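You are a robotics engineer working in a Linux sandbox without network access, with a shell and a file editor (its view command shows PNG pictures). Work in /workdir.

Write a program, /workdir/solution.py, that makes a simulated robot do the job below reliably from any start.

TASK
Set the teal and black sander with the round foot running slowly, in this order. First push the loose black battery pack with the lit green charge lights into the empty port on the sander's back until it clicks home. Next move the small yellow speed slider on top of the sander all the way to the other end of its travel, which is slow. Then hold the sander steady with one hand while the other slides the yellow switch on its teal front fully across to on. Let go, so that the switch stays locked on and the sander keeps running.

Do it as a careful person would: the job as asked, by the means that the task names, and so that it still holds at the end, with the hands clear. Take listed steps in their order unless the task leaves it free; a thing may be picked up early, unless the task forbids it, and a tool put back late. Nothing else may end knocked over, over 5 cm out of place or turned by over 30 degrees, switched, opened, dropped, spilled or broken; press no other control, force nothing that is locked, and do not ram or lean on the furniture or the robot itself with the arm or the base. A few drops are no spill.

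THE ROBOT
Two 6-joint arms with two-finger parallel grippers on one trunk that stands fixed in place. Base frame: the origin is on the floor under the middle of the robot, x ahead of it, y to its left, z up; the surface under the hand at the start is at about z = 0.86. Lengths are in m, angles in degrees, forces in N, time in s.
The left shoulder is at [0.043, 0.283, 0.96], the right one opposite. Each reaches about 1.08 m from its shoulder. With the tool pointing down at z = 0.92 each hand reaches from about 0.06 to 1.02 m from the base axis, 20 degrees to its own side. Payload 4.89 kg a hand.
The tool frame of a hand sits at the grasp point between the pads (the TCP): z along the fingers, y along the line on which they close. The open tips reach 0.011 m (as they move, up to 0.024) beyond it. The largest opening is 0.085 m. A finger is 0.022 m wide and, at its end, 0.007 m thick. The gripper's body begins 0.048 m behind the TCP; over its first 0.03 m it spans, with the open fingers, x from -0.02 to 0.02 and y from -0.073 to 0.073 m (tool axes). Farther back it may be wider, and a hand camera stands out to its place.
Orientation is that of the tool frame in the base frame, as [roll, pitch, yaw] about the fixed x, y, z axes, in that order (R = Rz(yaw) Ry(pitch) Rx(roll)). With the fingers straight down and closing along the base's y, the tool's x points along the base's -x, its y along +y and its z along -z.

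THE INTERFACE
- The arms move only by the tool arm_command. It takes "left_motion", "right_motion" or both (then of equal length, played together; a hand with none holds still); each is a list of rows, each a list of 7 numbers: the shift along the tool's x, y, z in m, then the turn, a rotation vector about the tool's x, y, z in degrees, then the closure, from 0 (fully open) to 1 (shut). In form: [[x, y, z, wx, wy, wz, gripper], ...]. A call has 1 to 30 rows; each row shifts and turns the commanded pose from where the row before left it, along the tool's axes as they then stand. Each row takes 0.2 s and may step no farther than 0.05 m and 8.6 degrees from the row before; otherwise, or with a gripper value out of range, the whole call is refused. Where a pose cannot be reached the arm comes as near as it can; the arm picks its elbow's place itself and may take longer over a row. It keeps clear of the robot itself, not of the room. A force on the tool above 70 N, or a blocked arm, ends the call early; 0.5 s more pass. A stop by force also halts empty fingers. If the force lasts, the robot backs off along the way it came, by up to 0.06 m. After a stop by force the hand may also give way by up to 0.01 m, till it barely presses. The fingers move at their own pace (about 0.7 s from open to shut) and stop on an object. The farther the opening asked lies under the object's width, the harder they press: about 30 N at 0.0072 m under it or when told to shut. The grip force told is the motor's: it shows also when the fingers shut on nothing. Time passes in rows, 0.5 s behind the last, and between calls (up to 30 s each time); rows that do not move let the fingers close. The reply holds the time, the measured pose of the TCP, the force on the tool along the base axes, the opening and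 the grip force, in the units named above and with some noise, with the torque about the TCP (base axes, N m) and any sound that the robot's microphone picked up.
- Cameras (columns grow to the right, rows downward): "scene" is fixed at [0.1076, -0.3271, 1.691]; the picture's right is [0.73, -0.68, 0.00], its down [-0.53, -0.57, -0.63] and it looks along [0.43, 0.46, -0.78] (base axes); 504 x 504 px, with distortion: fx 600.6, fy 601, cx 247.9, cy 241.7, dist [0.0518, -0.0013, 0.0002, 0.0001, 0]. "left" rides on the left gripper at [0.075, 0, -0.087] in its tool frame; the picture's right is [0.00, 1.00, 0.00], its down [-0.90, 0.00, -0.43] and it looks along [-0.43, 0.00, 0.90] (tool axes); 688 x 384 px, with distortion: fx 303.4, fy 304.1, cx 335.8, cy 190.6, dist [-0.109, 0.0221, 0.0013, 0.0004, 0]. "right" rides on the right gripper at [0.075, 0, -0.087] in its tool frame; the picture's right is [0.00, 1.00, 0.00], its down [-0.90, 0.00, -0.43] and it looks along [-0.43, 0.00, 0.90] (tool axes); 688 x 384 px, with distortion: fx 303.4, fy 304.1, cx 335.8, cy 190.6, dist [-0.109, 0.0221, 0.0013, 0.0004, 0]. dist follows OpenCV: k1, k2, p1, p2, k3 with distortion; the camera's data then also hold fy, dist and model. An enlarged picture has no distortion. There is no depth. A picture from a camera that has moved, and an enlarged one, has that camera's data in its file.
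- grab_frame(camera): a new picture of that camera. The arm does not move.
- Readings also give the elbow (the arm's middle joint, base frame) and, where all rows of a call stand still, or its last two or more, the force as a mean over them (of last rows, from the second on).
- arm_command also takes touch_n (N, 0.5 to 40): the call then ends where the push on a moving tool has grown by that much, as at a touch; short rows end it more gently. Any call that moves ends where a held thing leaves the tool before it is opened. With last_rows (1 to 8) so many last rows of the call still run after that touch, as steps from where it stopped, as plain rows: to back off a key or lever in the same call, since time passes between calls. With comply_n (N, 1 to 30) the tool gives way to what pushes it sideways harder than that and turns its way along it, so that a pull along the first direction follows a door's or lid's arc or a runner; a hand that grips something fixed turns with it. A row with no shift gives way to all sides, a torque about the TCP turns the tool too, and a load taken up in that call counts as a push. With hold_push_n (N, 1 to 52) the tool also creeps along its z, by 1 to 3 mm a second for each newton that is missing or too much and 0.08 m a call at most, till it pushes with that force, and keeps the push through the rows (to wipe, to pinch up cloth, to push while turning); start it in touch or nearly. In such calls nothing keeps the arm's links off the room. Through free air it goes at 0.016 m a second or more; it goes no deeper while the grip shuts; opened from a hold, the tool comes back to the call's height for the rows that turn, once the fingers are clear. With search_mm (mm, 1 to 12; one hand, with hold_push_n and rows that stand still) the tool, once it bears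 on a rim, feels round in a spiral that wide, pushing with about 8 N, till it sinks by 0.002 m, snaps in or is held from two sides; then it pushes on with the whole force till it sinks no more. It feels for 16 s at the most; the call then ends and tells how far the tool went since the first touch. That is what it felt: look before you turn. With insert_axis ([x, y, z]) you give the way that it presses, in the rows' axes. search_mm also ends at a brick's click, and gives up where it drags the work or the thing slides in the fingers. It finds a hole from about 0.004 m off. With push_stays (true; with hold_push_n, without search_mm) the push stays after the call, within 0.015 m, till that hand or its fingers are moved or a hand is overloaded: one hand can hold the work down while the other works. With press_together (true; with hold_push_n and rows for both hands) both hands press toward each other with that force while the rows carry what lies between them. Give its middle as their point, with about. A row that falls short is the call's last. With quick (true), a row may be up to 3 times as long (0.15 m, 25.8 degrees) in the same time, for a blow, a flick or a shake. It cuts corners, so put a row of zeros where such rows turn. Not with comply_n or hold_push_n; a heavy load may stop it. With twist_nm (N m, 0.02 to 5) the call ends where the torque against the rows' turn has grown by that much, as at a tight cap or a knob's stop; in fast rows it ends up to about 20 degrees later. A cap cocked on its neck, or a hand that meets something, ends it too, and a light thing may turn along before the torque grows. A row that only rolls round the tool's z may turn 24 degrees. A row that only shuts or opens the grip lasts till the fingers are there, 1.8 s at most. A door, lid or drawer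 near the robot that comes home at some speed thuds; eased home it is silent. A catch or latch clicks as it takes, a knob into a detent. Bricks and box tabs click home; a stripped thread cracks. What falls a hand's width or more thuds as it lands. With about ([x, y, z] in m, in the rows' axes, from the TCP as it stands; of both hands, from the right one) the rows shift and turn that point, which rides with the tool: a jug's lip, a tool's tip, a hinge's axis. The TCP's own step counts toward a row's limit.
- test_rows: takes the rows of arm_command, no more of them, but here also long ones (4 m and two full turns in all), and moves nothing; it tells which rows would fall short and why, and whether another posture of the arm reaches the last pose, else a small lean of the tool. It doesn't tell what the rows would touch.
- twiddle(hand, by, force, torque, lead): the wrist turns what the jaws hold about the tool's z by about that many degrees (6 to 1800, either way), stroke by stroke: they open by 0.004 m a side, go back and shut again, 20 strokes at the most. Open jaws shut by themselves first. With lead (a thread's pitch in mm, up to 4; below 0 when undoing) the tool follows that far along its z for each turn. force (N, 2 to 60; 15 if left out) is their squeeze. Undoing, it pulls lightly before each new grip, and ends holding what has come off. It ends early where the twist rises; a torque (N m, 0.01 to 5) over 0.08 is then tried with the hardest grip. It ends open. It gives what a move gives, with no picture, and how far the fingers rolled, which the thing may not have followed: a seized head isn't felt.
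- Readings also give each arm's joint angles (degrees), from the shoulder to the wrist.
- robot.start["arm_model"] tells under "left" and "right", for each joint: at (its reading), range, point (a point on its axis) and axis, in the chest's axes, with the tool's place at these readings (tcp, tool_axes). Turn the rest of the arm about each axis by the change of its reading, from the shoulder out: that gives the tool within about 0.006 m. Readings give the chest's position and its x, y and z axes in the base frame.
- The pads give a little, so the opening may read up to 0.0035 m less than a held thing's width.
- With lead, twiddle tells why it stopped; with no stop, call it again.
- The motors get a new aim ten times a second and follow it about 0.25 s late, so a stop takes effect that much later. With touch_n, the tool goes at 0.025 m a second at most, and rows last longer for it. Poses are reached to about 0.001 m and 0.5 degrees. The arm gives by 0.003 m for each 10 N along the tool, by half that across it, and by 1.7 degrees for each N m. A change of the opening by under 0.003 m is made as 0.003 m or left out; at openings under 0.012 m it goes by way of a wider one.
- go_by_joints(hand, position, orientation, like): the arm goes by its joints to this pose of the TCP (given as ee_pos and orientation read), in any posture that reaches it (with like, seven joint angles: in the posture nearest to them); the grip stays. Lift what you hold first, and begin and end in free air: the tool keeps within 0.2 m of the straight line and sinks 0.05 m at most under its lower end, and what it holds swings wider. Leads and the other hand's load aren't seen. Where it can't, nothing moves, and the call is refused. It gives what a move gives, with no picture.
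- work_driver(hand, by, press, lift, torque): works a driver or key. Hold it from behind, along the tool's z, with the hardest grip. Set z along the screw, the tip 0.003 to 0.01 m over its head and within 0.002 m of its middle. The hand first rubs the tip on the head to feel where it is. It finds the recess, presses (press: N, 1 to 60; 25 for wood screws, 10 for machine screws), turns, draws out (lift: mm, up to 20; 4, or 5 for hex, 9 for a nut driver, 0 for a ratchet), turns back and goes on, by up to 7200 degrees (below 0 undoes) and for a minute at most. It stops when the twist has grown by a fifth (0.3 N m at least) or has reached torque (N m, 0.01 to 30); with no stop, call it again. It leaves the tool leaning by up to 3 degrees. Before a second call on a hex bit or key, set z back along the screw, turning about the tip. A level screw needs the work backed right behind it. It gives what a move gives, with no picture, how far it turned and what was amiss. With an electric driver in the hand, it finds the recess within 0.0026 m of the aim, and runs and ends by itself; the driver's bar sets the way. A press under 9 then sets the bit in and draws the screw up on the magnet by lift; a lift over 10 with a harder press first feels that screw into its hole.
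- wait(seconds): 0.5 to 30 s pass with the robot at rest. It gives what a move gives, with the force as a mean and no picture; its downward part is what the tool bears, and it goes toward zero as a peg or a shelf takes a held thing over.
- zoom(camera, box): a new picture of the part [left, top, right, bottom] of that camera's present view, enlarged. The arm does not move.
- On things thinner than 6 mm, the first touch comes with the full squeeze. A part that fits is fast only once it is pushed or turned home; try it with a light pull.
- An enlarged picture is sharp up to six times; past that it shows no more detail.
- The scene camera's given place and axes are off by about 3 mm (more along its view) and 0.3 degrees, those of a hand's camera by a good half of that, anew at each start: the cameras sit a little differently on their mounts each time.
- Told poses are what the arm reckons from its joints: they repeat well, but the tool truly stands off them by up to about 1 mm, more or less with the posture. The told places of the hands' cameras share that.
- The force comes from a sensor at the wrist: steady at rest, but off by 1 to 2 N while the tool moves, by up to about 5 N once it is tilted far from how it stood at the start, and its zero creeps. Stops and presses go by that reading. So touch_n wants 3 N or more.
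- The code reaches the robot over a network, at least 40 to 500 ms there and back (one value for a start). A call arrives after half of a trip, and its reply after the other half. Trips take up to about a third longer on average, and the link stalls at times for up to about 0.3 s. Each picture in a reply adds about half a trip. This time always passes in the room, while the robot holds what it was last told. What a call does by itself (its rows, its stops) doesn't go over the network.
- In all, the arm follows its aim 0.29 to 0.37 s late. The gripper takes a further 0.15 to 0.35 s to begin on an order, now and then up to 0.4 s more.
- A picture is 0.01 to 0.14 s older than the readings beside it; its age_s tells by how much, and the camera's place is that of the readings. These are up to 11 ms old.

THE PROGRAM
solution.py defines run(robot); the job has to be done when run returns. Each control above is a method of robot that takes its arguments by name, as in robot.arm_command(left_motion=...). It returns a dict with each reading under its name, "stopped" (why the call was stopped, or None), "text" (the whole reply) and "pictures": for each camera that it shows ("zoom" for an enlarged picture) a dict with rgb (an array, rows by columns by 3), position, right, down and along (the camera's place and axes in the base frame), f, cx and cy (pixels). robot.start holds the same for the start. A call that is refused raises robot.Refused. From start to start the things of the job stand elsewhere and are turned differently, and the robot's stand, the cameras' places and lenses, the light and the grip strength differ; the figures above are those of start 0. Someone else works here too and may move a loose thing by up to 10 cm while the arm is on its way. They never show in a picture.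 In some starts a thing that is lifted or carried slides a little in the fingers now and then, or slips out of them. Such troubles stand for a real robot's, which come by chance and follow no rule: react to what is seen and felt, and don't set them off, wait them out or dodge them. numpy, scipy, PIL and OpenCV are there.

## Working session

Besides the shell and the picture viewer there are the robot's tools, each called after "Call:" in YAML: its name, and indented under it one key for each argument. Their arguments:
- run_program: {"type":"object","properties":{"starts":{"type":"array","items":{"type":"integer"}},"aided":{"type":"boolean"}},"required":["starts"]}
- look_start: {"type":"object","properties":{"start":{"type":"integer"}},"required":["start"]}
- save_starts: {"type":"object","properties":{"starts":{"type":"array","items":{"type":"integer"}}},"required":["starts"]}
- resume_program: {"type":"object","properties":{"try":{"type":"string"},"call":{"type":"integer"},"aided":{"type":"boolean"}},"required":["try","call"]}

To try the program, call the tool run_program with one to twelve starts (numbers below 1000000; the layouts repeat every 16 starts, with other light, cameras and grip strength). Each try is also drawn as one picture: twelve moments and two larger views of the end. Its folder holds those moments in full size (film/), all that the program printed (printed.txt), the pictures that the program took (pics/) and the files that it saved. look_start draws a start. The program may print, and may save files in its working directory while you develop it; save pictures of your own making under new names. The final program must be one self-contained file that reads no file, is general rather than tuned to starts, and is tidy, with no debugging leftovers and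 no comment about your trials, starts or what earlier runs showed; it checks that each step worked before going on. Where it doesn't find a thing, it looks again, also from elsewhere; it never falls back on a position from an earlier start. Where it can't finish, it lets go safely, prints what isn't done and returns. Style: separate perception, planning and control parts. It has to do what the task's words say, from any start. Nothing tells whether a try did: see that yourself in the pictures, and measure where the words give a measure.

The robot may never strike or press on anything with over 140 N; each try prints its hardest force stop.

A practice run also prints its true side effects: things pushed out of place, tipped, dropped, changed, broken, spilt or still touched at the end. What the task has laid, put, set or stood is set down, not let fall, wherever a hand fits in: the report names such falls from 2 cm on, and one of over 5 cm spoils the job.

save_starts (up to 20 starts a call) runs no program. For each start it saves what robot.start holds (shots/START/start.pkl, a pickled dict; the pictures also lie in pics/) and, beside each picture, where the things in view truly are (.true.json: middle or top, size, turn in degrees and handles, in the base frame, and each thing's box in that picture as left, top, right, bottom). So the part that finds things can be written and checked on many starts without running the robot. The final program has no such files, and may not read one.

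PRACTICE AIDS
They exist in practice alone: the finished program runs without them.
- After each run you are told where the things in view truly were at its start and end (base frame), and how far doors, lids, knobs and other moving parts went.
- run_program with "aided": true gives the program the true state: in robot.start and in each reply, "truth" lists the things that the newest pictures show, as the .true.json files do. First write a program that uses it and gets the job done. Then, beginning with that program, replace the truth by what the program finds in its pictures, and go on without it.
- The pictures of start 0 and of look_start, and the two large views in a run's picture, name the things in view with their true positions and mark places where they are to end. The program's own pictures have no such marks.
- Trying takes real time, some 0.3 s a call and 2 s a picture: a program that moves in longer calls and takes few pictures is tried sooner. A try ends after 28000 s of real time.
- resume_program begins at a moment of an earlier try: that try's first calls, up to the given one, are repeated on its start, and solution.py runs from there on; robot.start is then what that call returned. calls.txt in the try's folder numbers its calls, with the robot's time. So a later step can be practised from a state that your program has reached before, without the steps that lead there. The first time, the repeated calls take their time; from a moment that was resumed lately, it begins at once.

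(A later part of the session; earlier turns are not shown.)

Call:
run_program:
  starts: [2000,2001,2002,2003,2004,2005,2006,2007,2008,2009,2010,2011]

```text
start 2000: the program ran to its end; ended at 201 s after 84 calls; force stops 0; side effects: none; picture: runs/029_start2000/film.png
truly, at the start (base frame, m): sander middle [0.583, -0.009, 0.929], turned -85.0 degrees; sander speed slider middle [0.573, -0.017, 1.002], slid to 0.014 (shut 0.0, open 0.014); sander switch middle [0.507, -0.008, 0.947], slid to 0.0 (shut 0.0, open 0.014); new sanding disc middle [0.55, -0.19, 0.861], turned 90.0 degrees; new sanding disc middle [0.7, -0.19, 0.861], turned 90.0 degrees; used sanding disc middle [0.55, -0.012, 0.861], turned 95.0 degrees; heat gun switch middle [0.85, 0.02, 1.044], slid to 0.0 (shut 0.0, open 0.024); battery pack middle [0.35, 0.0, 0.882], turned 90.0 degrees; heat gun middle [0.825, 0.008, 0.949], turned -65.0 degrees; varnished door middle [0.625, 0.335, 0.869], turned 90.0 degrees
truly, at the end (base frame, m): sander middle [0.583, -0.01, 0.929], turned -85.0 degrees; sander speed slider middle [0.572, -0.004, 1.002], slid to 0.0 (shut 0.0, open 0.014); sander switch middle [0.509, -0.023, 0.947], slid to 0.014 (shut 0.0, open 0.014); varnished door middle [0.625, 0.335, 0.869], turned 90.0 degrees; new sanding disc middle [0.55, -0.19, 0.861], turned 90.0 degrees; new sanding disc middle [0.7, -0.19, 0.861], turned 90.0 degrees; battery pack middle [0.635, -0.006, 0.934], turned 95.0 degrees; used sanding disc middle [0.55, -0.013, 0.861], turned 95.0 degrees
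truly, parts that move: sander speed slider slides from 0 (shut) to 14 (open) mm: 14 at the start, -0 to 14 on the way, 0 at the end; sander switch slides from 0 (shut) to 14 (open) mm: 0 at the start, 0 to 14 on the way, 14 at the end; heat gun switch slides from 0 (shut) to 24 (open) mm: 0 at the start, 0 to 0 on the way, 0 at the end
The sander runs slowly.

start 2001: the program ran to its end; ended at 195 s after 94 calls; force stops 0; side effects: none; picture: runs/029_start2001/film.png
truly, at the start (base frame, m): sander middle [0.634, 0.039, 0.929], turned -110.0 degrees; sander speed slider middle [0.621, 0.037, 1.002], slid to 0.014 (shut 0.0, open 0.014); sander switch middle [0.566, 0.072, 0.947], slid to 0.0 (shut 0.0, open 0.014); new sanding disc middle [0.6, -0.14, 0.861], turned 90.0 degrees; battery pack middle [0.4, 0.05, 0.882], turned 90.0 degrees; used sanding disc middle [0.603, 0.051, 0.861], turned 70.0 degrees; new sanding disc middle [0.75, -0.14, 0.861], turned 90.0 degrees
truly, at the end (base frame, m): sander middle [0.634, 0.039, 0.929], turned -110.0 degrees; sander speed slider middle [0.626, 0.05, 1.002], slid to 0.0 (shut 0.0, open 0.014); sander switch middle [0.561, 0.059, 0.947], slid to 0.014 (shut 0.0, open 0.014); varnished door middle [0.675, 0.385, 0.869], turned 90.0 degrees; new sanding disc middle [0.6, -0.14, 0.861], turned 90.0 degrees; used sanding disc middle [0.603, 0.051, 0.861], turned 70.0 degrees; battery pack middle [0.683, 0.022, 0.934], turned 70.0 degrees
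truly, parts that move: sander speed slider slides from 0 (shut) to 14 (open) mm: 14 at the start, -0 to 14 on the way, 0 at the end; sander switch slides from 0 (shut) to 14 (open) mm: 0 at the start, 0 to 14 on the way, 14 at the end; heat gun switch slides from 0 (shut) to 24 (open) mm: 0 at the start, 0 to 0 on the way, 0 at the end
While pushing the battery home: the battery does not hang free in the hand
The sander runs slowly.

start 2002: the program ran to its end; ended at 219 s after 98 calls; force stops 0; side effects: none; picture: runs/029_start2002/film.png
truly, at the start (base frame, m): sander middle [0.649, 0.029, 0.929], turned -101.0 degrees; sander speed slider middle [0.637, 0.024, 1.002], slid to 0.014 (shut 0.0, open 0.014); sander switch middle [0.577, 0.05, 0.947], slid to 0.0 (shut 0.0, open 0.014); battery pack middle [0.4, 0.0, 0.882], turned 90.0 degrees; varnished door middle [0.675, 0.335, 0.869], turned 90.0 degrees; new sanding disc middle [0.6, -0.19, 0.861], turned 90.0 degrees; used sanding disc middle [0.617, 0.035, 0.861], turned 79.0 degrees
truly, at the end (base frame, m): sander middle [0.65, 0.029, 0.929], turned -101.0 degrees; sander speed slider middle [0.64, 0.038, 1.002], slid to 0.0 (shut 0.0, open 0.014); sander switch middle [0.574, 0.036, 0.947], slid to 0.014 (shut 0.0, open 0.014); new sanding disc middle [0.6, -0.19, 0.861], turned 90.0 degrees; varnished door middle [0.675, 0.335, 0.869], turned 90.0 degrees
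truly, parts that move: sander speed slider slides from 0 (shut) to 14 (open) mm: 14 at the start, -0 to 14 on the way, 0 at the end; sander switch slides from 0 (shut) to 14 (open) mm: 0 at the start, 0 to 14 on the way, 14 at the end; heat gun switch slides from 0 (shut) to 24 (open) mm: 0 at the start, 0 to 0 on the way, 0 at the end
While pushing the battery home: the battery does not hang free in the hand
The sander runs slowly.

start 2003: the program ran to its end; ended at 176 s after 86 calls; force stops 0; side effects: none; picture: runs/029_start2003/film.png
truly, at the start (base frame, m): sander middle [0.64, -0.011, 0.929], turned -82.0 degrees; sander speed slider middle [0.63, -0.02, 1.002], slid to 0.014 (shut 0.0, open 0.014); sander switch middle [0.564, -0.015, 0.947], slid to 0.0 (shut 0.0, open 0.014); new sanding disc middle [0.6, -0.19, 0.861], turned 90.0 degrees; varnished door middle [0.675, 0.335, 0.869], turned 90.0 degrees; used sanding disc middle [0.607, -0.016, 0.861], turned 98.0 degrees; battery pack middle [0.4, 0.0, 0.882], turned 90.0 degrees; new sanding disc middle [0.75, -0.19, 0.861], turned 90.0 degrees
truly, at the end (base frame, m): sander middle [0.64, -0.011, 0.929], turned -81.0 degrees; sander speed slider middle [0.628, -0.006, 1.002], slid to 0.0 (shut 0.0, open 0.014); sander switch middle [0.566, -0.03, 0.947], slid to 0.014 (shut 0.0, open 0.014); new sanding disc middle [0.6, -0.19, 0.861], turned 90.0 degrees; varnished door middle [0.675, 0.335, 0.869], turned 90.0 degrees; new sanding disc middle [0.75, -0.19, 0.861], turned 90.0 degrees
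truly, parts that move: sander speed slider slides from 0 (shut) to 14 (open) mm: 14 at the start, -0 to 14 on the way, 0 at the end; sander switch slides from 0 (shut) to 14 (open) mm: 0 at the start, 0 to 14 on the way, 14 at the end
The sander runs slowly.

start 2004: the program ran to its end; ended at 167 s after 84 calls; force stops 0; side effects: none; picture: runs/029_start2004/film.png
truly, at the start (base frame, m): sander middle [0.695, -0.009, 0.929], turned -106.0 degrees; sander speed slider middle [0.682, -0.013, 1.002], slid to 0.014 (shut 0.0, open 0.014); sander switch middle [0.624, 0.018, 0.947], slid to 0.0 (shut 0.0, open 0.014); varnished door middle [0.725, 0.335, 0.869], turned 90.0 degrees; new sanding disc middle [0.65, -0.19, 0.861], turned 90.0 degrees; used sanding disc middle [0.663, 0.0, 0.861], turned 74.0 degrees; battery pack middle [0.45, 0.0, 0.882], turned 90.0 degrees; new sanding disc middle [0.8, -0.19, 0.861], turned 90.0 degrees
truly, at the end (base frame, m): sander middle [0.695, -0.009, 0.929], turned -105.0 degrees; sander speed slider middle [0.686, 0.0, 1.002], slid to 0.0 (shut 0.0, open 0.014); sander switch middle [0.62, 0.004, 0.947], slid to 0.014 (shut 0.0, open 0.014); new sanding disc middle [0.65, -0.19, 0.861], turned 90.0 degrees; varnished door middle [0.725, 0.335, 0.869], turned 90.0 degrees
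truly, parts that move: sander speed slider slides from 0 (shut) to 14 (open) mm: 14 at the start, -0 to 14 on the way, 0 at the end; sander switch slides from 0 (shut) to 14 (open) mm: 0 at the start, 0 to 14 on the way, 14 at the end
The sander runs slowly.

start 2005: the program ran to its end; ended at 230 s after 103 calls; force stops 0; side effects: none; picture: runs/029_start2005/film.png
truly, at the start (base frame, m): sander middle [0.639, 0.067, 0.929], turned -70.0 degrees; sander speed slider middle [0.631, 0.056, 1.002], slid to 0.014 (shut 0.0, open 0.014); sander switch middle [0.566, 0.047, 0.947], slid to 0.0 (shut 0.0, open 0.014); new sanding disc middle [0.6, -0.14, 0.861], turned 90.0 degrees; new sanding disc middle [0.75, -0.14, 0.861], turned 90.0 degrees; battery pack middle [0.4, 0.05, 0.882], turned 90.0 degrees; used sanding disc middle [0.608, 0.055, 0.861], turned 110.0 degrees
truly, at the end (base frame, m): sander middle [0.639, 0.066, 0.929], turned -69.0 degrees; sander speed slider middle [0.626, 0.069, 1.002], slid to 0.0 (shut 0.0, open 0.014); sander switch middle [0.571, 0.032, 0.947], slid to 0.014 (shut 0.0, open 0.014); varnished door middle [0.675, 0.385, 0.869], turned 90.0 degrees; new sanding disc middle [0.6, -0.14, 0.861], turned 90.0 degrees; battery pack middle [0.687, 0.085, 0.934], turned 111.0 degrees; used sanding disc middle [0.608, 0.054, 0.861], turned 111.0 degrees
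truly, parts that move: sander speed slider slides from 0 (shut) to 14 (open) mm: 14 at the start, -0 to 14 on the way, 0 at the end; sander switch slides from 0 (shut) to 14 (open) mm: 0 at the start, 0 to 14 on the way, 14 at the end
While pushing the battery home: the battery does not hang free in the hand
The sander runs slowly.

start 2006: the program ran to its end; ended at 190 s after 88 calls; force stops 0; side effects: none; picture: runs/029_start2006/film.png
truly, at the start (base frame, m): sander middle [0.631, 0.001, 0.929], turned -59.0 degrees; sander speed slider middle [0.626, -0.011, 1.002], slid to 0.014 (shut 0.0, open 0.014); sander switch middle [0.563, -0.032, 0.947], slid to 0.0 (shut 0.0, open 0.014); battery pack middle [0.4, 0.0, 0.882], turned 90.0 degrees; varnished door middle [0.675, 0.335, 0.869], turned 90.0 degrees; used sanding disc middle [0.603, -0.016, 0.861], turned 121.0 degrees; new sanding disc middle [0.6, -0.19, 0.861], turned 90.0 degrees; new sanding disc middle [0.75, -0.19, 0.861], turned 90.0 degrees; heat gun middle [0.875, 0.008, 0.949], turned -65.0 degrees
truly, at the end (base frame, m): sander middle [0.632, 0.0, 0.929], turned -59.0 degrees; sander speed slider middle [0.619, 0.001, 1.002], slid to 0.0 (shut 0.0, open 0.014); sander switch middle [0.57, -0.044, 0.947], slid to 0.014 (shut 0.0, open 0.014); new sanding disc middle [0.6, -0.19, 0.861], turned 90.0 degrees; varnished door middle [0.675, 0.335, 0.869], turned 90.0 degrees; battery pack middle [0.676, 0.027, 0.934], turned 121.0 degrees
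truly, parts that move: sander speed slider slides from 0 (shut) to 14 (open) mm: 14 at the start, -0 to 14 on the way, 0 at the end; sander switch slides from 0 (shut) to 14 (open) mm: 0 at the start, 0 to 14 on the way, 14 at the end; heat gun switch slides from 0 (shut) to 24 (open) mm: 0 at the start, 0 to 0 on the way, 0 at the end
The sander runs slowly.

start 2007: the program ran to its end; ended at 181 s after 81 calls; force stops 0; side effects: none; picture: runs/029_start2007/film.png
truly, at the start (base frame, m): sander middle [0.588, -0.065, 0.929], turned -112.0 degrees; sander speed slider middle [0.575, -0.067, 1.002], slid to 0.014 (shut 0.0, open 0.014); sander switch middle [0.52, -0.031, 0.947], slid to 0.0 (shut 0.0, open 0.014); varnished door middle [0.625, 0.285, 0.869], turned 90.0 degrees; used sanding disc middle [0.557, -0.053, 0.861], turned 68.0 degrees; battery pack middle [0.35, -0.05, 0.882], turned 90.0 degrees; new sanding disc middle [0.55, -0.24, 0.861], turned 90.0 degrees; heat gun switch middle [0.85, -0.03, 1.044], slid to 0.0 (shut 0.0, open 0.024); heat gun middle [0.825, -0.041, 0.949], turned -65.0 degrees
truly, at the end (base frame, m): sander middle [0.588, -0.065, 0.929], turned -111.0 degrees; sander speed slider middle [0.58, -0.055, 1.002], slid to 0.0 (shut 0.0, open 0.014); sander switch middle [0.515, -0.044, 0.947], slid to 0.014 (shut 0.0, open 0.014); new sanding disc middle [0.55, -0.24, 0.861], turned 90.0 degrees; varnished door middle [0.625, 0.285, 0.869], turned 90.0 degrees; battery pack middle [0.636, -0.084, 0.934], turned 69.0 degrees; new sanding disc middle [0.7, -0.24, 0.861], turned 90.0 degrees; used sanding disc middle [0.557, -0.053, 0.861], turned 69.0 degrees
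truly, parts that move: sander speed slider slides from 0 (shut) to 14 (open) mm: 14 at the start, -0 to 14 on the way, 0 at the end; sander switch slides from 0 (shut) to 14 (open) mm: 0 at the start, 0 to 14 on the way, 14 at the end; heat gun switch slides from 0 (shut) to 24 (open) mm: 0 at the start, 0 to 0 on the way, 0 at the end
The sander runs slowly.

start 2008: the program ran to its end; ended at 175 s after 84 calls; force stops 0; side effects: none; picture: runs/029_start2008/film.png
truly, at the start (base frame, m): sander middle [0.586, -0.019, 0.929], turned -99.0 degrees; sander speed slider middle [0.574, -0.024, 1.002], slid to 0.014 (shut 0.0, open 0.014); sander switch middle [0.512, -0.001, 0.947], slid to 0.0 (shut 0.0, open 0.014); varnished door middle [0.625, 0.335, 0.869], turned 90.0 degrees; new sanding disc middle [0.55, -0.19, 0.861], turned 90.0 degrees; new sanding disc middle [0.7, -0.19, 0.861], turned 90.0 degrees; used sanding disc middle [0.553, -0.014, 0.861], turned 81.0 degrees; heat gun middle [0.825, 0.008, 0.949], turned -65.0 degrees; battery pack middle [0.35, 0.0, 0.882], turned 90.0 degrees
truly, at the end (base frame, m): sander middle [0.586, -0.019, 0.929], turned -98.0 degrees; sander speed slider middle [0.576, -0.01, 1.002], slid to 0.0 (shut 0.0, open 0.014); sander switch middle [0.51, -0.015, 0.947], slid to 0.014 (shut 0.0, open 0.014); varnished door middle [0.625, 0.335, 0.869], turned 90.0 degrees; new sanding disc middle [0.55, -0.19, 0.861], turned 90.0 degrees; new sanding disc middle [0.7, -0.19, 0.861], turned 90.0 degrees; battery pack middle [0.638, -0.026, 0.934], turned 82.0 degrees; used sanding disc middle [0.553, -0.014, 0.861], turned 82.0 degrees
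truly, parts that move: sander speed slider slides from 0 (shut) to 14 (open) mm: 14 at the start, -0 to 14 on the way, 0 at the end; sander switch slides from 0 (shut) to 14 (open) mm: 0 at the start, 0 to 14 on the way, 14 at the end; heat gun switch slides from 0 (shut) to 24 (open) mm: 0 at the start, 0 to 0 on the way, 0 at the end
The sander runs slowly.

start 2009: the program ran to its end; ended at 169 s after 83 calls; force stops 0; side effects: none; picture: runs/029_start2009/film.png
truly, at the start (base frame, m): sander middle [0.598, 0.076, 0.929], turned -84.0 degrees; sander speed slider middle [0.588, 0.068, 1.002], slid to 0.014 (shut 0.0, open 0.014); sander switch middle [0.522, 0.076, 0.947], slid to 0.0 (shut 0.0, open 0.014); new sanding disc middle [0.55, -0.14, 0.861], turned 90.0 degrees; battery pack middle [0.35, 0.05, 0.882], turned 90.0 degrees; used sanding disc middle [0.565, 0.073, 0.861], turned 96.0 degrees; new sanding disc middle [0.7, -0.14, 0.861], turned 90.0 degrees; varnished door middle [0.625, 0.385, 0.869], turned 90.0 degrees; heat gun switch middle [0.85, 0.07, 1.044], slid to 0.0 (shut 0.0, open 0.024)
truly, at the end (base frame, m): sander middle [0.598, 0.076, 0.929], turned -84.0 degrees; sander speed slider middle [0.587, 0.082, 1.002], slid to 0.0 (shut 0.0, open 0.014); sander switch middle [0.524, 0.061, 0.947], slid to 0.014 (shut 0.0, open 0.014); varnished door middle [0.625, 0.385, 0.869], turned 90.0 degrees; new sanding disc middle [0.55, -0.14, 0.861], turned 90.0 degrees; battery pack middle [0.65, 0.081, 0.934], turned 96.0 degrees; used sanding disc middle [0.565, 0.072, 0.861], turned 96.0 degrees; new sanding disc middle [0.7, -0.14, 0.861], turned 90.0 degrees
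truly, parts that move: sander speed slider slides from 0 (shut) to 14 (open) mm: 14 at the start, -0 to 14 on the way, 0 at the end; sander switch slides from 0 (shut) to 14 (open) mm: 0 at the start, 0 to 14 on the way, 14 at the end; heat gun switch slides from 0 (shut) to 24 (open) mm: 0 at the start, 0 to 0 on the way, 0 at the end
The sander runs slowly.

start 2010: the program ran to its end; ended at 165 s after 83 calls; force stops 0; side effects: none; picture: runs/029_start2010/film.png
truly, at the start (base frame, m): sander middle [0.642, -0.016, 0.929], turned -95.0 degrees; sander speed slider middle [0.63, -0.022, 1.002], slid to 0.014 (shut 0.0, open 0.014); sander switch middle [0.567, -0.003, 0.947], slid to 0.0 (shut 0.0, open 0.014); new sanding disc middle [0.6, -0.19, 0.861], turned 90.0 degrees; used sanding disc middle [0.609, -0.013, 0.861], turned 85.0 degrees; battery pack middle [0.4, 0.0, 0.882], turned 90.0 degrees; varnished door middle [0.675, 0.335, 0.869], turned 90.0 degrees; new sanding disc middle [0.75, -0.19, 0.861], turned 90.0 degrees
truly, at the end (base frame, m): sander middle [0.642, -0.017, 0.929], turned -94.0 degrees; sander speed slider middle [0.631, -0.009, 1.002], slid to 0.0 (shut 0.0, open 0.014); sander switch middle [0.566, -0.019, 0.947], slid to 0.014 (shut 0.0, open 0.014); new sanding disc middle [0.6, -0.19, 0.861], turned 90.0 degrees; varnished door middle [0.675, 0.335, 0.869], turned 90.0 degrees; new sanding disc middle [0.75, -0.19, 0.861], turned 90.0 degrees
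truly, parts that move: sander speed slider slides from 0 (shut) to 14 (open) mm: 14 at the start, -0 to 14 on the way, 0 at the end; sander switch slides from 0 (shut) to 14 (open) mm: 0 at the start, 0 to 14 on the way, 14 at the end; heat gun switch slides from 0 (shut) to 24 (open) mm: 0 at the start, 0 to 0 on the way, 0 at the end
The sander runs slowly.

start 2011: the program ran to its end; ended at 191 s after 83 calls; force stops 0; side effects: none; picture: runs/029_start2011/film.png
truly, at the start (base frame, m): sander middle [0.696, -0.011, 0.929], turned -92.0 degrees; sander speed slider middle [0.685, -0.017, 1.002], slid to 0.014 (shut 0.0, open 0.014); sander switch middle [0.621, -0.001, 0.947], slid to 0.0 (shut 0.0, open 0.014); battery pack middle [0.45, 0.0, 0.882], turned 90.0 degrees; new sanding disc middle [0.65, -0.19, 0.861], turned 90.0 degrees; varnished door middle [0.725, 0.335, 0.869], turned 90.0 degrees; used sanding disc middle [0.663, -0.01, 0.861], turned 88.0 degrees; new sanding disc middle [0.8, -0.19, 0.861], turned 90.0 degrees
truly, at the end (base frame, m): sander middle [0.696, -0.011, 0.929], turned -92.0 degrees; sander speed slider middle [0.685, -0.004, 1.002], slid to 0.0 (shut 0.0, open 0.014); sander switch middle [0.62, -0.016, 0.947], slid to 0.014 (shut 0.0, open 0.014); new sanding disc middle [0.65, -0.19, 0.861], turned 90.0 degrees; varnished door middle [0.725, 0.335, 0.869], turned 90.0 degrees
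truly, parts that move: sander speed slider slides from 0 (shut) to 14 (open) mm: 14 at the start, -0 to 14 on the way, 0 at the end; sander switch slides from 0 (shut) to 14 (open) mm: 0 at the start, 0 to 14 on the way, 14 at the end
The sander runs slowly.
```

View /workdir/runs/029_start2002/film.png

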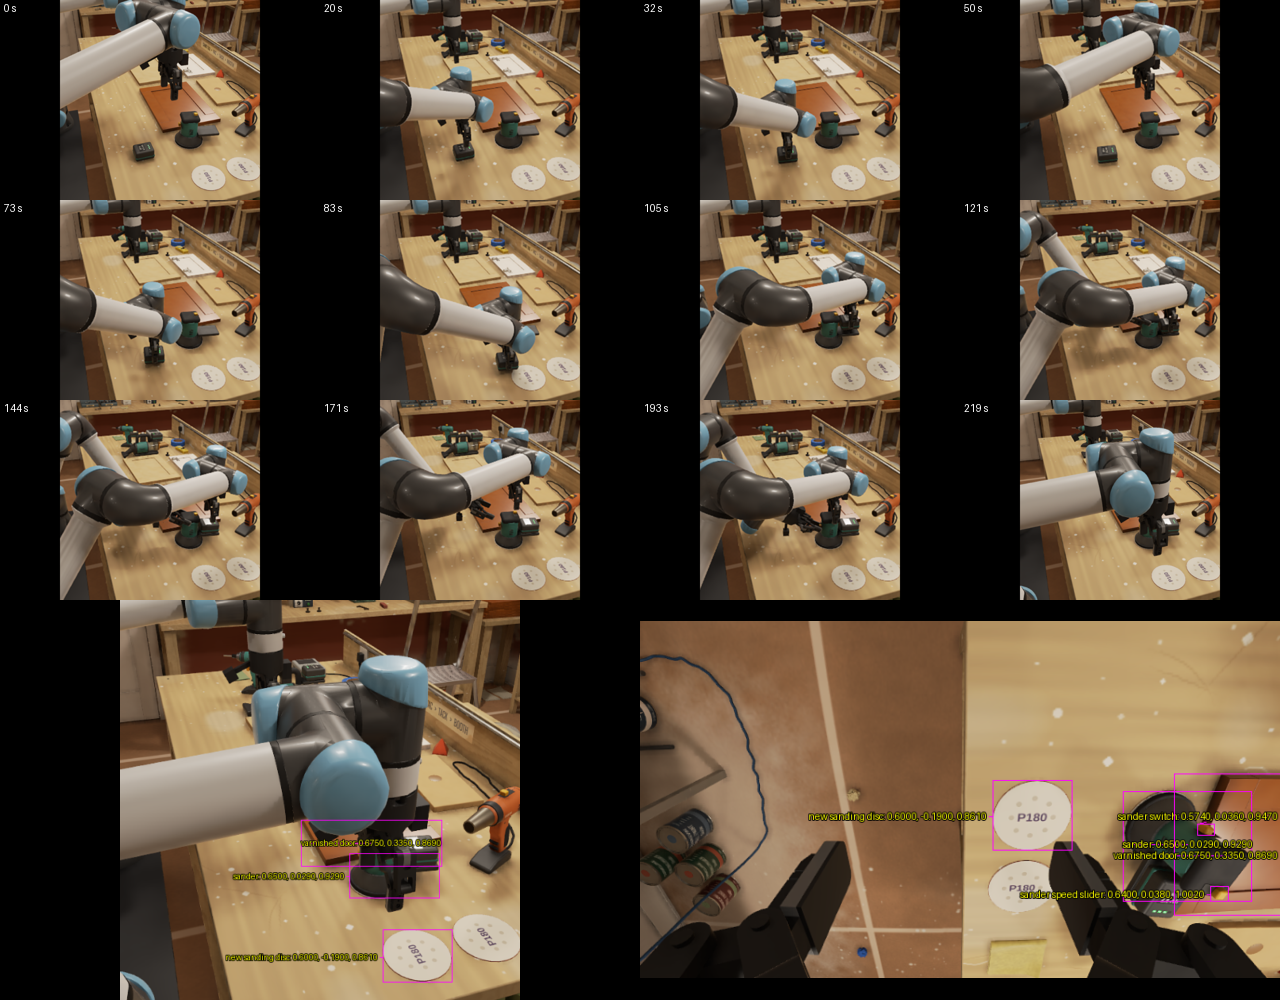

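Call:
run_program:
  starts: [2012,2013,2014,2015,51237,77702,130405,264819,399990,512348,777771,901236]

```text
start 2012: the program ran to its end; ended at 164 s after 84 calls; force stops 0; side effects: none; picture: runs/030_start2012/film.png
truly, at the start (base frame, m): sander middle [0.603, 0.0, 0.929], turned -90.0 degrees; sander speed slider middle [0.592, -0.007, 1.002], slid to 0.014 (shut 0.0, open 0.014); sander switch middle [0.528, 0.007, 0.947], slid to 0.0 (shut 0.0, open 0.014); new sanding disc middle [0.55, -0.19, 0.861], turned 90.0 degrees; varnished door middle [0.625, 0.335, 0.869], turned 90.0 degrees; new sanding disc middle [0.7, -0.19, 0.861], turned 90.0 degrees; used sanding disc middle [0.57, 0.0, 0.861], turned 90.0 degrees; battery pack middle [0.35, 0.0, 0.882], turned 90.0 degrees
truly, at the end (base frame, m): sander middle [0.603, 0.0, 0.929], turned -90.0 degrees; sander speed slider middle [0.592, 0.007, 1.002], slid to 0.0 (shut 0.0, open 0.014); sander switch middle [0.528, -0.007, 0.947], slid to 0.014 (shut 0.0, open 0.014); varnished door middle [0.625, 0.335, 0.869], turned 90.0 degrees; new sanding disc middle [0.55, -0.19, 0.861], turned 90.0 degrees; new sanding disc middle [0.7, -0.19, 0.861], turned 90.0 degrees; battery pack middle [0.655, 0.0, 0.934], turned 90.0 degrees
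truly, parts that move: sander speed slider slides from 0 (shut) to 14 (open) mm: 14 at the start, -0 to 14 on the way, 0 at the end; sander switch slides from 0 (shut) to 14 (open) mm: 0 at the start, 0 to 14 on the way, 14 at the end; heat gun switch slides from 0 (shut) to 24 (open) mm: 0 at the start, 0 to 0 on the way, 0 at the end
The sander runs slowly.

start 2013: the program ran to its end; ended at 232 s after 117 calls; force stops 0; side effects: disc new was pushed out of place; disc new was pushed out of place; picture: runs/030_start2013/film.png
truly, at the start (base frame, m): sander middle [0.634, 0.036, 0.929], turned -111.0 degrees; sander speed slider middle [0.621, 0.034, 1.002], slid to 0.014 (shut 0.0, open 0.014); sander switch middle [0.566, 0.07, 0.947], slid to 0.0 (shut 0.0, open 0.014); new sanding disc middle [0.6, -0.14, 0.861], turned 90.0 degrees; varnished door middle [0.675, 0.385, 0.869], turned 90.0 degrees; battery pack middle [0.4, 0.05, 0.882], turned 90.0 degrees; new sanding disc middle [0.75, -0.14, 0.861], turned 90.0 degrees; used sanding disc middle [0.603, 0.048, 0.861], turned 69.0 degrees
truly, at the end (base frame, m): sander middle [0.634, 0.036, 0.929], turned -110.0 degrees; sander speed slider middle [0.626, 0.046, 1.002], slid to 0.0 (shut 0.0, open 0.014); sander switch middle [0.561, 0.056, 0.947], slid to 0.014 (shut 0.0, open 0.014); varnished door middle [0.675, 0.385, 0.869], turned 90.0 degrees; new sanding disc middle [0.683, -0.186, 0.861], turned 65.0 degrees; used sanding disc middle [0.603, 0.048, 0.861], turned 70.0 degrees; battery pack middle [0.682, 0.018, 0.934], turned 69.0 degrees
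truly, parts that move: sander speed slider slides from 0 (shut) to 14 (open) mm: 14 at the start, -0 to 14 on the way, 0 at the end; sander switch slides from 0 (shut) to 14 (open) mm: 0 at the start, 0 to 14 on the way, 14 at the end; heat gun switch slides from 0 (shut) to 24 (open) mm: 0 at the start, 0 to 0 on the way, 0 at the end
While pushing the battery home: the battery is not in the hand
While pushing the battery home: the battery does not hang free in the hand
The sander runs slowly.

start 2014: the program ran to its end; ended at 171 s after 82 calls; force stops 0; side effects: none; picture: runs/030_start2014/film.png
truly, at the start (base frame, m): sander middle [0.653, 0.0, 0.929], turned -90.0 degrees; sander speed slider middle [0.642, -0.007, 1.002], slid to 0.014 (shut 0.0, open 0.014); sander switch middle [0.578, 0.007, 0.947], slid to 0.0 (shut 0.0, open 0.014); new sanding disc middle [0.6, -0.19, 0.861], turned 90.0 degrees; varnished door middle [0.675, 0.335, 0.869], turned 90.0 degrees; battery pack middle [0.4, 0.0, 0.882], turned 90.0 degrees; new sanding disc middle [0.75, -0.19, 0.861], turned 90.0 degrees; used sanding disc middle [0.62, 0.0, 0.861], turned 90.0 degrees
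truly, at the end (base frame, m): sander middle [0.653, 0.0, 0.929], turned -90.0 degrees; sander speed slider middle [0.642, 0.007, 1.002], slid to 0.0 (shut 0.0, open 0.014); sander switch middle [0.578, -0.008, 0.947], slid to 0.014 (shut 0.0, open 0.014); new sanding disc middle [0.6, -0.19, 0.861], turned 90.0 degrees; varnished door middle [0.675, 0.335, 0.869], turned 90.0 degrees; new sanding disc middle [0.75, -0.19, 0.861], turned 90.0 degrees
truly, parts that move: sander speed slider slides from 0 (shut) to 14 (open) mm: 14 at the start, -0 to 14 on the way, 0 at the end; sander switch slides from 0 (shut) to 14 (open) mm: 0 at the start, 0 to 14 on the way, 14 at the end
The sander runs slowly.

start 2015: the program ran to its end; ended at 173 s after 83 calls; force stops 0; side effects: none; picture: runs/030_start2015/film.png
truly, at the start (base frame, m): sander middle [0.653, 0.0, 0.929], turned -90.0 degrees; sander speed slider middle [0.642, -0.007, 1.002], slid to 0.014 (shut 0.0, open 0.014); sander switch middle [0.578, 0.007, 0.947], slid to 0.0 (shut 0.0, open 0.014); varnished door middle [0.675, 0.335, 0.869], turned 90.0 degrees; new sanding disc middle [0.6, -0.19, 0.861], turned 90.0 degrees; battery pack middle [0.4, 0.0, 0.882], turned 90.0 degrees; new sanding disc middle [0.75, -0.19, 0.861], turned 90.0 degrees; used sanding disc middle [0.62, 0.0, 0.861], turned 90.0 degrees
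truly, at the end (base frame, m): sander middle [0.653, 0.0, 0.929], turned -89.0 degrees; sander speed slider middle [0.642, 0.006, 1.002], slid to 0.0 (shut 0.0, open 0.014); sander switch middle [0.578, -0.009, 0.947], slid to 0.014 (shut 0.0, open 0.014); new sanding disc middle [0.6, -0.19, 0.861], turned 90.0 degrees; varnished door middle [0.675, 0.335, 0.869], turned 90.0 degrees
truly, parts that move: sander speed slider slides from 0 (shut) to 14 (open) mm: 14 at the start, -0 to 14 on the way, 0 at the end; sander switch slides from 0 (shut) to 14 (open) mm: 0 at the start, 0 to 14 on the way, 14 at the end
The sander runs slowly.

start 51237: the program ran to its end; ended at 167 s after 85 calls; force stops 0; side effects: none; picture: runs/030_start51237/film.png
truly, at the start (base frame, m): sander middle [0.639, 0.067, 0.929], turned -70.0 degrees; sander speed slider middle [0.631, 0.056, 1.002], slid to 0.014 (shut 0.0, open 0.014); sander switch middle [0.566, 0.047, 0.947], slid to 0.0 (shut 0.0, open 0.014); new sanding disc middle [0.6, -0.14, 0.861], turned 90.0 degrees; battery pack middle [0.4, 0.05, 0.882], turned 90.0 degrees; used sanding disc middle [0.608, 0.055, 0.861], turned 110.0 degrees; new sanding disc middle [0.75, -0.14, 0.861], turned 90.0 degrees
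truly, at the end (base frame, m): sander middle [0.639, 0.068, 0.929], turned -69.0 degrees; sander speed slider middle [0.626, 0.07, 1.002], slid to 0.0 (shut 0.0, open 0.014); sander switch middle [0.571, 0.034, 0.947], slid to 0.014 (shut 0.0, open 0.014); varnished door middle [0.675, 0.385, 0.869], turned 90.0 degrees; new sanding disc middle [0.6, -0.14, 0.861], turned 90.0 degrees; battery pack middle [0.687, 0.087, 0.934], turned 111.0 degrees; used sanding disc middle [0.608, 0.056, 0.861], turned 111.0 degrees
truly, parts that move: sander speed slider slides from 0 (shut) to 14 (open) mm: 14 at the start, -0 to 14 on the way, 0 at the end; sander switch slides from 0 (shut) to 14 (open) mm: 0 at the start, 0 to 14 on the way, 14 at the end
The sander runs slowly.

start 77702: the program ran to its end; ended at 182 s after 87 calls; force stops 0; side effects: none; picture: runs/030_start77702/film.png
truly, at the start (base frame, m): sander middle [0.631, 0.001, 0.929], turned -59.0 degrees; sander speed slider middle [0.626, -0.011, 1.002], slid to 0.014 (shut 0.0, open 0.014); sander switch middle [0.563, -0.032, 0.947], slid to 0.0 (shut 0.0, open 0.014); new sanding disc middle [0.6, -0.19, 0.861], turned 90.0 degrees; used sanding disc middle [0.603, -0.016, 0.861], turned 121.0 degrees; battery pack middle [0.4, 0.0, 0.882], turned 90.0 degrees; new sanding disc middle [0.75, -0.19, 0.861], turned 90.0 degrees; varnished door middle [0.675, 0.335, 0.869], turned 90.0 degrees
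truly, at the end (base frame, m): sander middle [0.631, 0.001, 0.929], turned -59.0 degrees; sander speed slider middle [0.618, 0.001, 1.002], slid to 0.0 (shut 0.0, open 0.014); sander switch middle [0.57, -0.044, 0.947], slid to 0.014 (shut 0.0, open 0.014); new sanding disc middle [0.6, -0.19, 0.861], turned 90.0 degrees; varnished door middle [0.675, 0.335, 0.869], turned 90.0 degrees; battery pack middle [0.676, 0.028, 0.934], turned 122.0 degrees; new sanding disc middle [0.75, -0.19, 0.861], turned 90.0 degrees
truly, parts that move: sander speed slider slides from 0 (shut) to 14 (open) mm: 14 at the start, -0 to 14 on the way, 0 at the end; sander switch slides from 0 (shut) to 14 (open) mm: 0 at the start, 0 to 14 on the way, 14 at the end; heat gun switch slides from 0 (shut) to 24 (open) mm: 0 at the start, 0 to 0 on the way, 0 at the end
The sander runs slowly.

start 130405: the program ran to its end; ended at 212 s after 103 calls; force stops 0; side effects: none; picture: runs/030_start130405/film.png
truly, at the start (base frame, m): sander middle [0.639, 0.067, 0.929], turned -70.0 degrees; sander speed slider middle [0.631, 0.056, 1.002], slid to 0.014 (shut 0.0, open 0.014); sander switch middle [0.566, 0.047, 0.947], slid to 0.0 (shut 0.0, open 0.014); battery pack middle [0.4, 0.05, 0.882], turned 90.0 degrees; new sanding disc middle [0.6, -0.14, 0.861], turned 90.0 degrees; used sanding disc middle [0.608, 0.055, 0.861], turned 110.0 degrees; varnished door middle [0.675, 0.385, 0.869], turned 90.0 degrees; new sanding disc middle [0.75, -0.14, 0.861], turned 90.0 degrees
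truly, at the end (base frame, m): sander middle [0.639, 0.067, 0.929], turned -69.0 degrees; sander speed slider middle [0.626, 0.069, 1.002], slid to 0.0 (shut 0.0, open 0.014); sander switch middle [0.571, 0.033, 0.947], slid to 0.014 (shut 0.0, open 0.014); varnished door middle [0.675, 0.385, 0.869], turned 90.0 degrees; new sanding disc middle [0.6, -0.14, 0.861], turned 90.0 degrees; battery pack middle [0.688, 0.085, 0.934], turned 111.0 degrees; used sanding disc middle [0.608, 0.055, 0.861], turned 111.0 degrees
truly, parts that move: sander speed slider slides from 0 (shut) to 14 (open) mm: 14 at the start, -0 to 14 on the way, 0 at the end; sander switch slides from 0 (shut) to 14 (open) mm: 0 at the start, 0 to 14 on the way, 14 at the end; heat gun switch slides from 0 (shut) to 24 (open) mm: 0 at the start, 0 to 0 on the way, 0 at the end
While pushing the battery home: the battery does not hang free in the hand
The sander runs slowly.

start 264819: the program ran to its end; ended at 164 s after 83 calls; force stops 0; side effects: none; picture: runs/030_start264819/film.png
truly, at the start (base frame, m): sander middle [0.64, -0.011, 0.929], turned -82.0 degrees; sander speed slider middle [0.63, -0.019, 1.002], slid to 0.014 (shut 0.0, open 0.014); sander switch middle [0.564, -0.015, 0.947], slid to 0.0 (shut 0.0, open 0.014); battery pack middle [0.4, 0.0, 0.882], turned 90.0 degrees; used sanding disc middle [0.607, -0.016, 0.861], turned 98.0 degrees; new sanding disc middle [0.6, -0.19, 0.861], turned 90.0 degrees; varnished door middle [0.675, 0.335, 0.869], turned 90.0 degrees
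truly, at the end (base frame, m): sander middle [0.64, -0.011, 0.929], turned -81.0 degrees; sander speed slider middle [0.628, -0.005, 1.002], slid to 0.0 (shut 0.0, open 0.014); sander switch middle [0.566, -0.029, 0.947], slid to 0.014 (shut 0.0, open 0.014); new sanding disc middle [0.6, -0.19, 0.861], turned 90.0 degrees; varnished door middle [0.675, 0.335, 0.869], turned 90.0 degrees
truly, parts that move: sander speed slider slides from 0 (shut) to 14 (open) mm: 14 at the start, -0 to 14 on the way, 0 at the end; sander switch slides from 0 (shut) to 14 (open) mm: 0 at the start, 0 to 14 on the way, 14 at the end
The sander runs slowly.

start 399990: the program ran to its end; ended at 186 s after 87 calls; force stops 0; side effects: none; picture: runs/030_start399990/film.png
truly, at the start (base frame, m): sander middle [0.631, 0.001, 0.929], turned -59.0 degrees; sander speed slider middle [0.626, -0.011, 1.002], slid to 0.014 (shut 0.0, open 0.014); sander switch middle [0.563, -0.032, 0.947], slid to 0.0 (shut 0.0, open 0.014); new sanding disc middle [0.6, -0.19, 0.861], turned 90.0 degrees; battery pack middle [0.4, 0.0, 0.882], turned 90.0 degrees; new sanding disc middle [0.75, -0.19, 0.861], turned 90.0 degrees; used sanding disc middle [0.603, -0.016, 0.861], turned 121.0 degrees
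truly, at the end (base frame, m): sander middle [0.631, 0.001, 0.929], turned -59.0 degrees; sander speed slider middle [0.618, 0.002, 1.002], slid to 0.0 (shut 0.0, open 0.014); sander switch middle [0.57, -0.044, 0.947], slid to 0.014 (shut 0.0, open 0.014); new sanding disc middle [0.6, -0.19, 0.861], turned 90.0 degrees; varnished door middle [0.675, 0.335, 0.869], turned 90.0 degrees; battery pack middle [0.676, 0.028, 0.934], turned 121.0 degrees
truly, parts that move: sander speed slider slides from 0 (shut) to 14 (open) mm: 14 at the start, -0 to 14 on the way, 0 at the end; sander switch slides from 0 (shut) to 14 (open) mm: 0 at the start, 0 to 14 on the way, 14 at the end; heat gun switch slides from 0 (shut) to 24 (open) mm: 0 at the start, 0 to 0 on the way, 0 at the end
The sander runs slowly.

start 512348: the program ran to its end; ended at 182 s after 86 calls; force stops 0; side effects: none; picture: runs/030_start512348/film.png
truly, at the start (base frame, m): sander middle [0.603, 0.0, 0.929], turned -90.0 degrees; sander speed slider middle [0.592, -0.007, 1.002], slid to 0.014 (shut 0.0, open 0.014); sander switch middle [0.528, 0.007, 0.947], slid to 0.0 (shut 0.0, open 0.014); varnished door middle [0.625, 0.335, 0.869], turned 90.0 degrees; new sanding disc middle [0.55, -0.19, 0.861], turned 90.0 degrees; used sanding disc middle [0.57, 0.0, 0.861], turned 90.0 degrees; heat gun switch middle [0.85, 0.02, 1.044], slid to 0.0 (shut 0.0, open 0.024); battery pack middle [0.35, 0.0, 0.882], turned 90.0 degrees; heat gun middle [0.825, 0.008, 0.949], turned -65.0 degrees
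truly, at the end (base frame, m): sander middle [0.603, 0.0, 0.929], turned -90.0 degrees; sander speed slider middle [0.592, 0.007, 1.002], slid to 0.0 (shut 0.0, open 0.014); sander switch middle [0.528, -0.007, 0.947], slid to 0.014 (shut 0.0, open 0.014); new sanding disc middle [0.55, -0.19, 0.861], turned 90.0 degrees; varnished door middle [0.625, 0.335, 0.869], turned 90.0 degrees; new sanding disc middle [0.7, -0.19, 0.861], turned 90.0 degrees; battery pack middle [0.655, 0.0, 0.934], turned 91.0 degrees
truly, parts that move: sander speed slider slides from 0 (shut) to 14 (open) mm: 14 at the start, -0 to 14 on the way, 0 at the end; sander switch slides from 0 (shut) to 14 (open) mm: 0 at the start, 0 to 14 on the way, 14 at the end; heat gun switch slides from 0 (shut) to 24 (open) mm: 0 at the start, 0 to 0 on the way, 0 at the end
The sander runs slowly.

start 777771: the program ran to its end; ended at 170 s after 83 calls; force stops 0; side effects: none; picture: runs/030_start777771/film.png
truly, at the start (base frame, m): sander middle [0.696, -0.011, 0.929], turned -92.0 degrees; sander speed slider middle [0.685, -0.018, 1.002], slid to 0.014 (shut 0.0, open 0.014); sander switch middle [0.621, -0.002, 0.947], slid to 0.0 (shut 0.0, open 0.014); new sanding disc middle [0.65, -0.19, 0.861], turned 90.0 degrees; battery pack middle [0.45, 0.0, 0.882], turned 90.0 degrees; used sanding disc middle [0.663, -0.01, 0.861], turned 88.0 degrees; varnished door middle [0.725, 0.335, 0.869], turned 90.0 degrees; new sanding disc middle [0.8, -0.19, 0.861], turned 90.0 degrees
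truly, at the end (base frame, m): sander middle [0.696, -0.012, 0.929], turned -91.0 degrees; sander speed slider middle [0.685, -0.005, 1.002], slid to 0.0 (shut 0.0, open 0.014); sander switch middle [0.62, -0.018, 0.947], slid to 0.014 (shut 0.0, open 0.014); new sanding disc middle [0.65, -0.19, 0.861], turned 90.0 degrees; varnished door middle [0.725, 0.335, 0.869], turned 90.0 degrees
truly, parts that move: sander speed slider slides from 0 (shut) to 14 (open) mm: 14 at the start, -0 to 14 on the way, 0 at the end; sander switch slides from 0 (shut) to 14 (open) mm: 0 at the start, 0 to 14 on the way, 14 at the end
The sander runs slowly.

start 901236: the program ran to its end; ended at 197 s after 85 calls; force stops 0; side effects: none; picture: runs/030_start901236/film.png
truly, at the start (base frame, m): sander middle [0.695, -0.009, 0.929], turned -106.0 degrees; sander speed slider middle [0.682, -0.013, 1.002], slid to 0.014 (shut 0.0, open 0.014); sander switch middle [0.624, 0.018, 0.947], slid to 0.0 (shut 0.0, open 0.014); new sanding disc middle [0.65, -0.19, 0.861], turned 90.0 degrees; battery pack middle [0.45, 0.0, 0.882], turned 90.0 degrees; used sanding disc middle [0.663, 0.0, 0.861], turned 74.0 degrees; varnished door middle [0.725, 0.335, 0.869], turned 90.0 degrees; new sanding disc middle [0.8, -0.19, 0.861], turned 90.0 degrees
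truly, at the end (base frame, m): sander middle [0.695, -0.009, 0.929], turned -105.0 degrees; sander speed slider middle [0.686, 0.0, 1.002], slid to 0.0 (shut 0.0, open 0.014); sander switch middle [0.62, 0.004, 0.947], slid to 0.014 (shut 0.0, open 0.014); new sanding disc middle [0.65, -0.19, 0.861], turned 90.0 degrees; varnished door middle [0.725, 0.335, 0.869], turned 90.0 degrees
truly, parts that move: sander speed slider slides from 0 (shut) to 14 (open) mm: 14 at the start, -0 to 14 on the way, 0 at the end; sander switch slides from 0 (shut) to 14 (open) mm: 0 at the start, 0 to 14 on the way, 14 at the end
The sander runs slowly.
```

```bash
cd /workdir; ls runs/030_start2013 runs/030_start2013/pics runs/030_start2013/film; cat runs/030_start2013/printed.txt; cat runs/030_start2013/calls.txt | cut -c1-200 | head -100
```

```text
runs/030_start2013:
calls.txt
film
film.png
pics
printed.txt
solution.py

runs/030_start2013/film:
00_0s.png
01_24s.png
02_39s.png
03_57s.png
04_78s.png
05_91s.png
06_115s.png
07_130s.png
08_155s.png
09_184s.png
10_206s.png
11_232s.png

runs/030_start2013/pics:
000_left.json
000_left.png
000_right.json
000_right.png
000_scene.json
000_scene.png
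005_right.json
005_right.png
010_right.json
010_right.png
014_right.json
014_right.png
015_left.json
015_left.png
031_right.json
031_right.png
040_right.json
040_right.png
046_right.json
046_right.png
050_right.json
050_right.png
051_left.json
051_left.png
064_right.json
064_right.png
069_right.json
069_right.png
072_right.json
072_right.png
073_left.json
073_left.png
078_right.json
078_right.png
084_left.json
084_left.png
087_right.json
087_right.png
106_right.json
106_right.png
114_right.json
114_right.png
120_right.json
120_right.png
126_left.json
126_left.png
134_left.json
134_left.png
139_left.json
139_left.png
While pushing the battery home: the battery is not in the hand
While pushing the battery home: the battery does not hang free in the hand
The sander runs slowly.
1 1.8 s arm_command
2 3.8 s arm_command
3 6.8 s arm_command
4 6.9 s grab_frame
5 9.3 s test_rows
6 11.7 s arm_command
7 17.9 s arm_command
8 17.9 s grab_frame
9 21.9 s arm_command
10 24.3 s arm_command
11 24.4 s grab_frame
12 24.5 s grab_frame
13 26.5 s arm_command
14 29.0 s arm_command
15 31.4 s arm_command
16 33.9 s arm_command
17 36.3 s arm_command
18 38.6 s arm_command
19 40.9 s arm_command
20 43.1 s arm_command
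21 45.4 s arm_command
22 47.5 s arm_command
23 51.2 s arm_command
24 51.3 s grab_frame
25 55.0 s arm_command
26 56.6 s arm_command
27 60.0 s arm_command
28 61.3 s arm_command
29 64.5 s arm_command
30 67.6 s arm_command
31 67.6 s grab_frame
32 70.1 s test_rows
33 72.2 s arm_command
34 78.3 s arm_command
35 78.4 s grab_frame
36 82.1 s arm_command
37 84.3 s arm_command
38 84.4 s grab_frame
39 84.5 s grab_frame
40 86.5 s arm_command
41 88.8 s arm_command
42 90.6 s arm_command
43 91.9 s arm_command
44 94.2 s arm_command
45 97.4 s arm_command
46 98.6 s arm_command
47 101.7 s arm_command
48 104.7 s arm_command
49 104.8 s grab_frame
50 107.0 s test_rows
51 109.0 s arm_command
52 115.1 s arm_command
53 115.2 s grab_frame
54 118.9 s arm_command
55 120.8 s arm_command
56 120.8 s grab_frame
57 121.0 s grab_frame
58 122.9 s arm_command
59 124.8 s arm_command
60 128.3 s arm_command
61 128.4 s grab_frame
62 130.0 s arm_command
63 135.9 s arm_command
64 138.9 s arm_command
65 139.0 s grab_frame
66 143.8 s arm_command
67 145.6 s arm_command
68 145.7 s grab_frame
69 147.4 s arm_command
70 149.2 s arm_command
71 150.4 s arm_command
72 151.7 s arm_command
73 152.9 s arm_command
74 154.2 s arm_command
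75 155.4 s arm_command
76 156.7 s arm_command
77 158.5 s arm_command
78 159.8 s arm_command
79 161.0 s arm_command
80 162.2 s arm_command
81 164.1 s arm_command
82 166.3 s arm_command
83 168.8 s arm_command
84 168.8 s grab_frame
85 170.8 s arm_command
86 172.5 s arm_command
87 174.7 s arm_command
88 178.3 s arm_command
89 180.7 s arm_command
90 182.1 s arm_command
91 182.2 s grab_frame
92 184.0 s arm_command
93 186.2 s arm_command
94 188.3 s arm_command
95 189.5 s arm_command
96 189.6 s grab_frame
97 194.0 s arm_command
98 196.4 s arm_command
99 197.7 s arm_command
100 199.5 s arm_command
```

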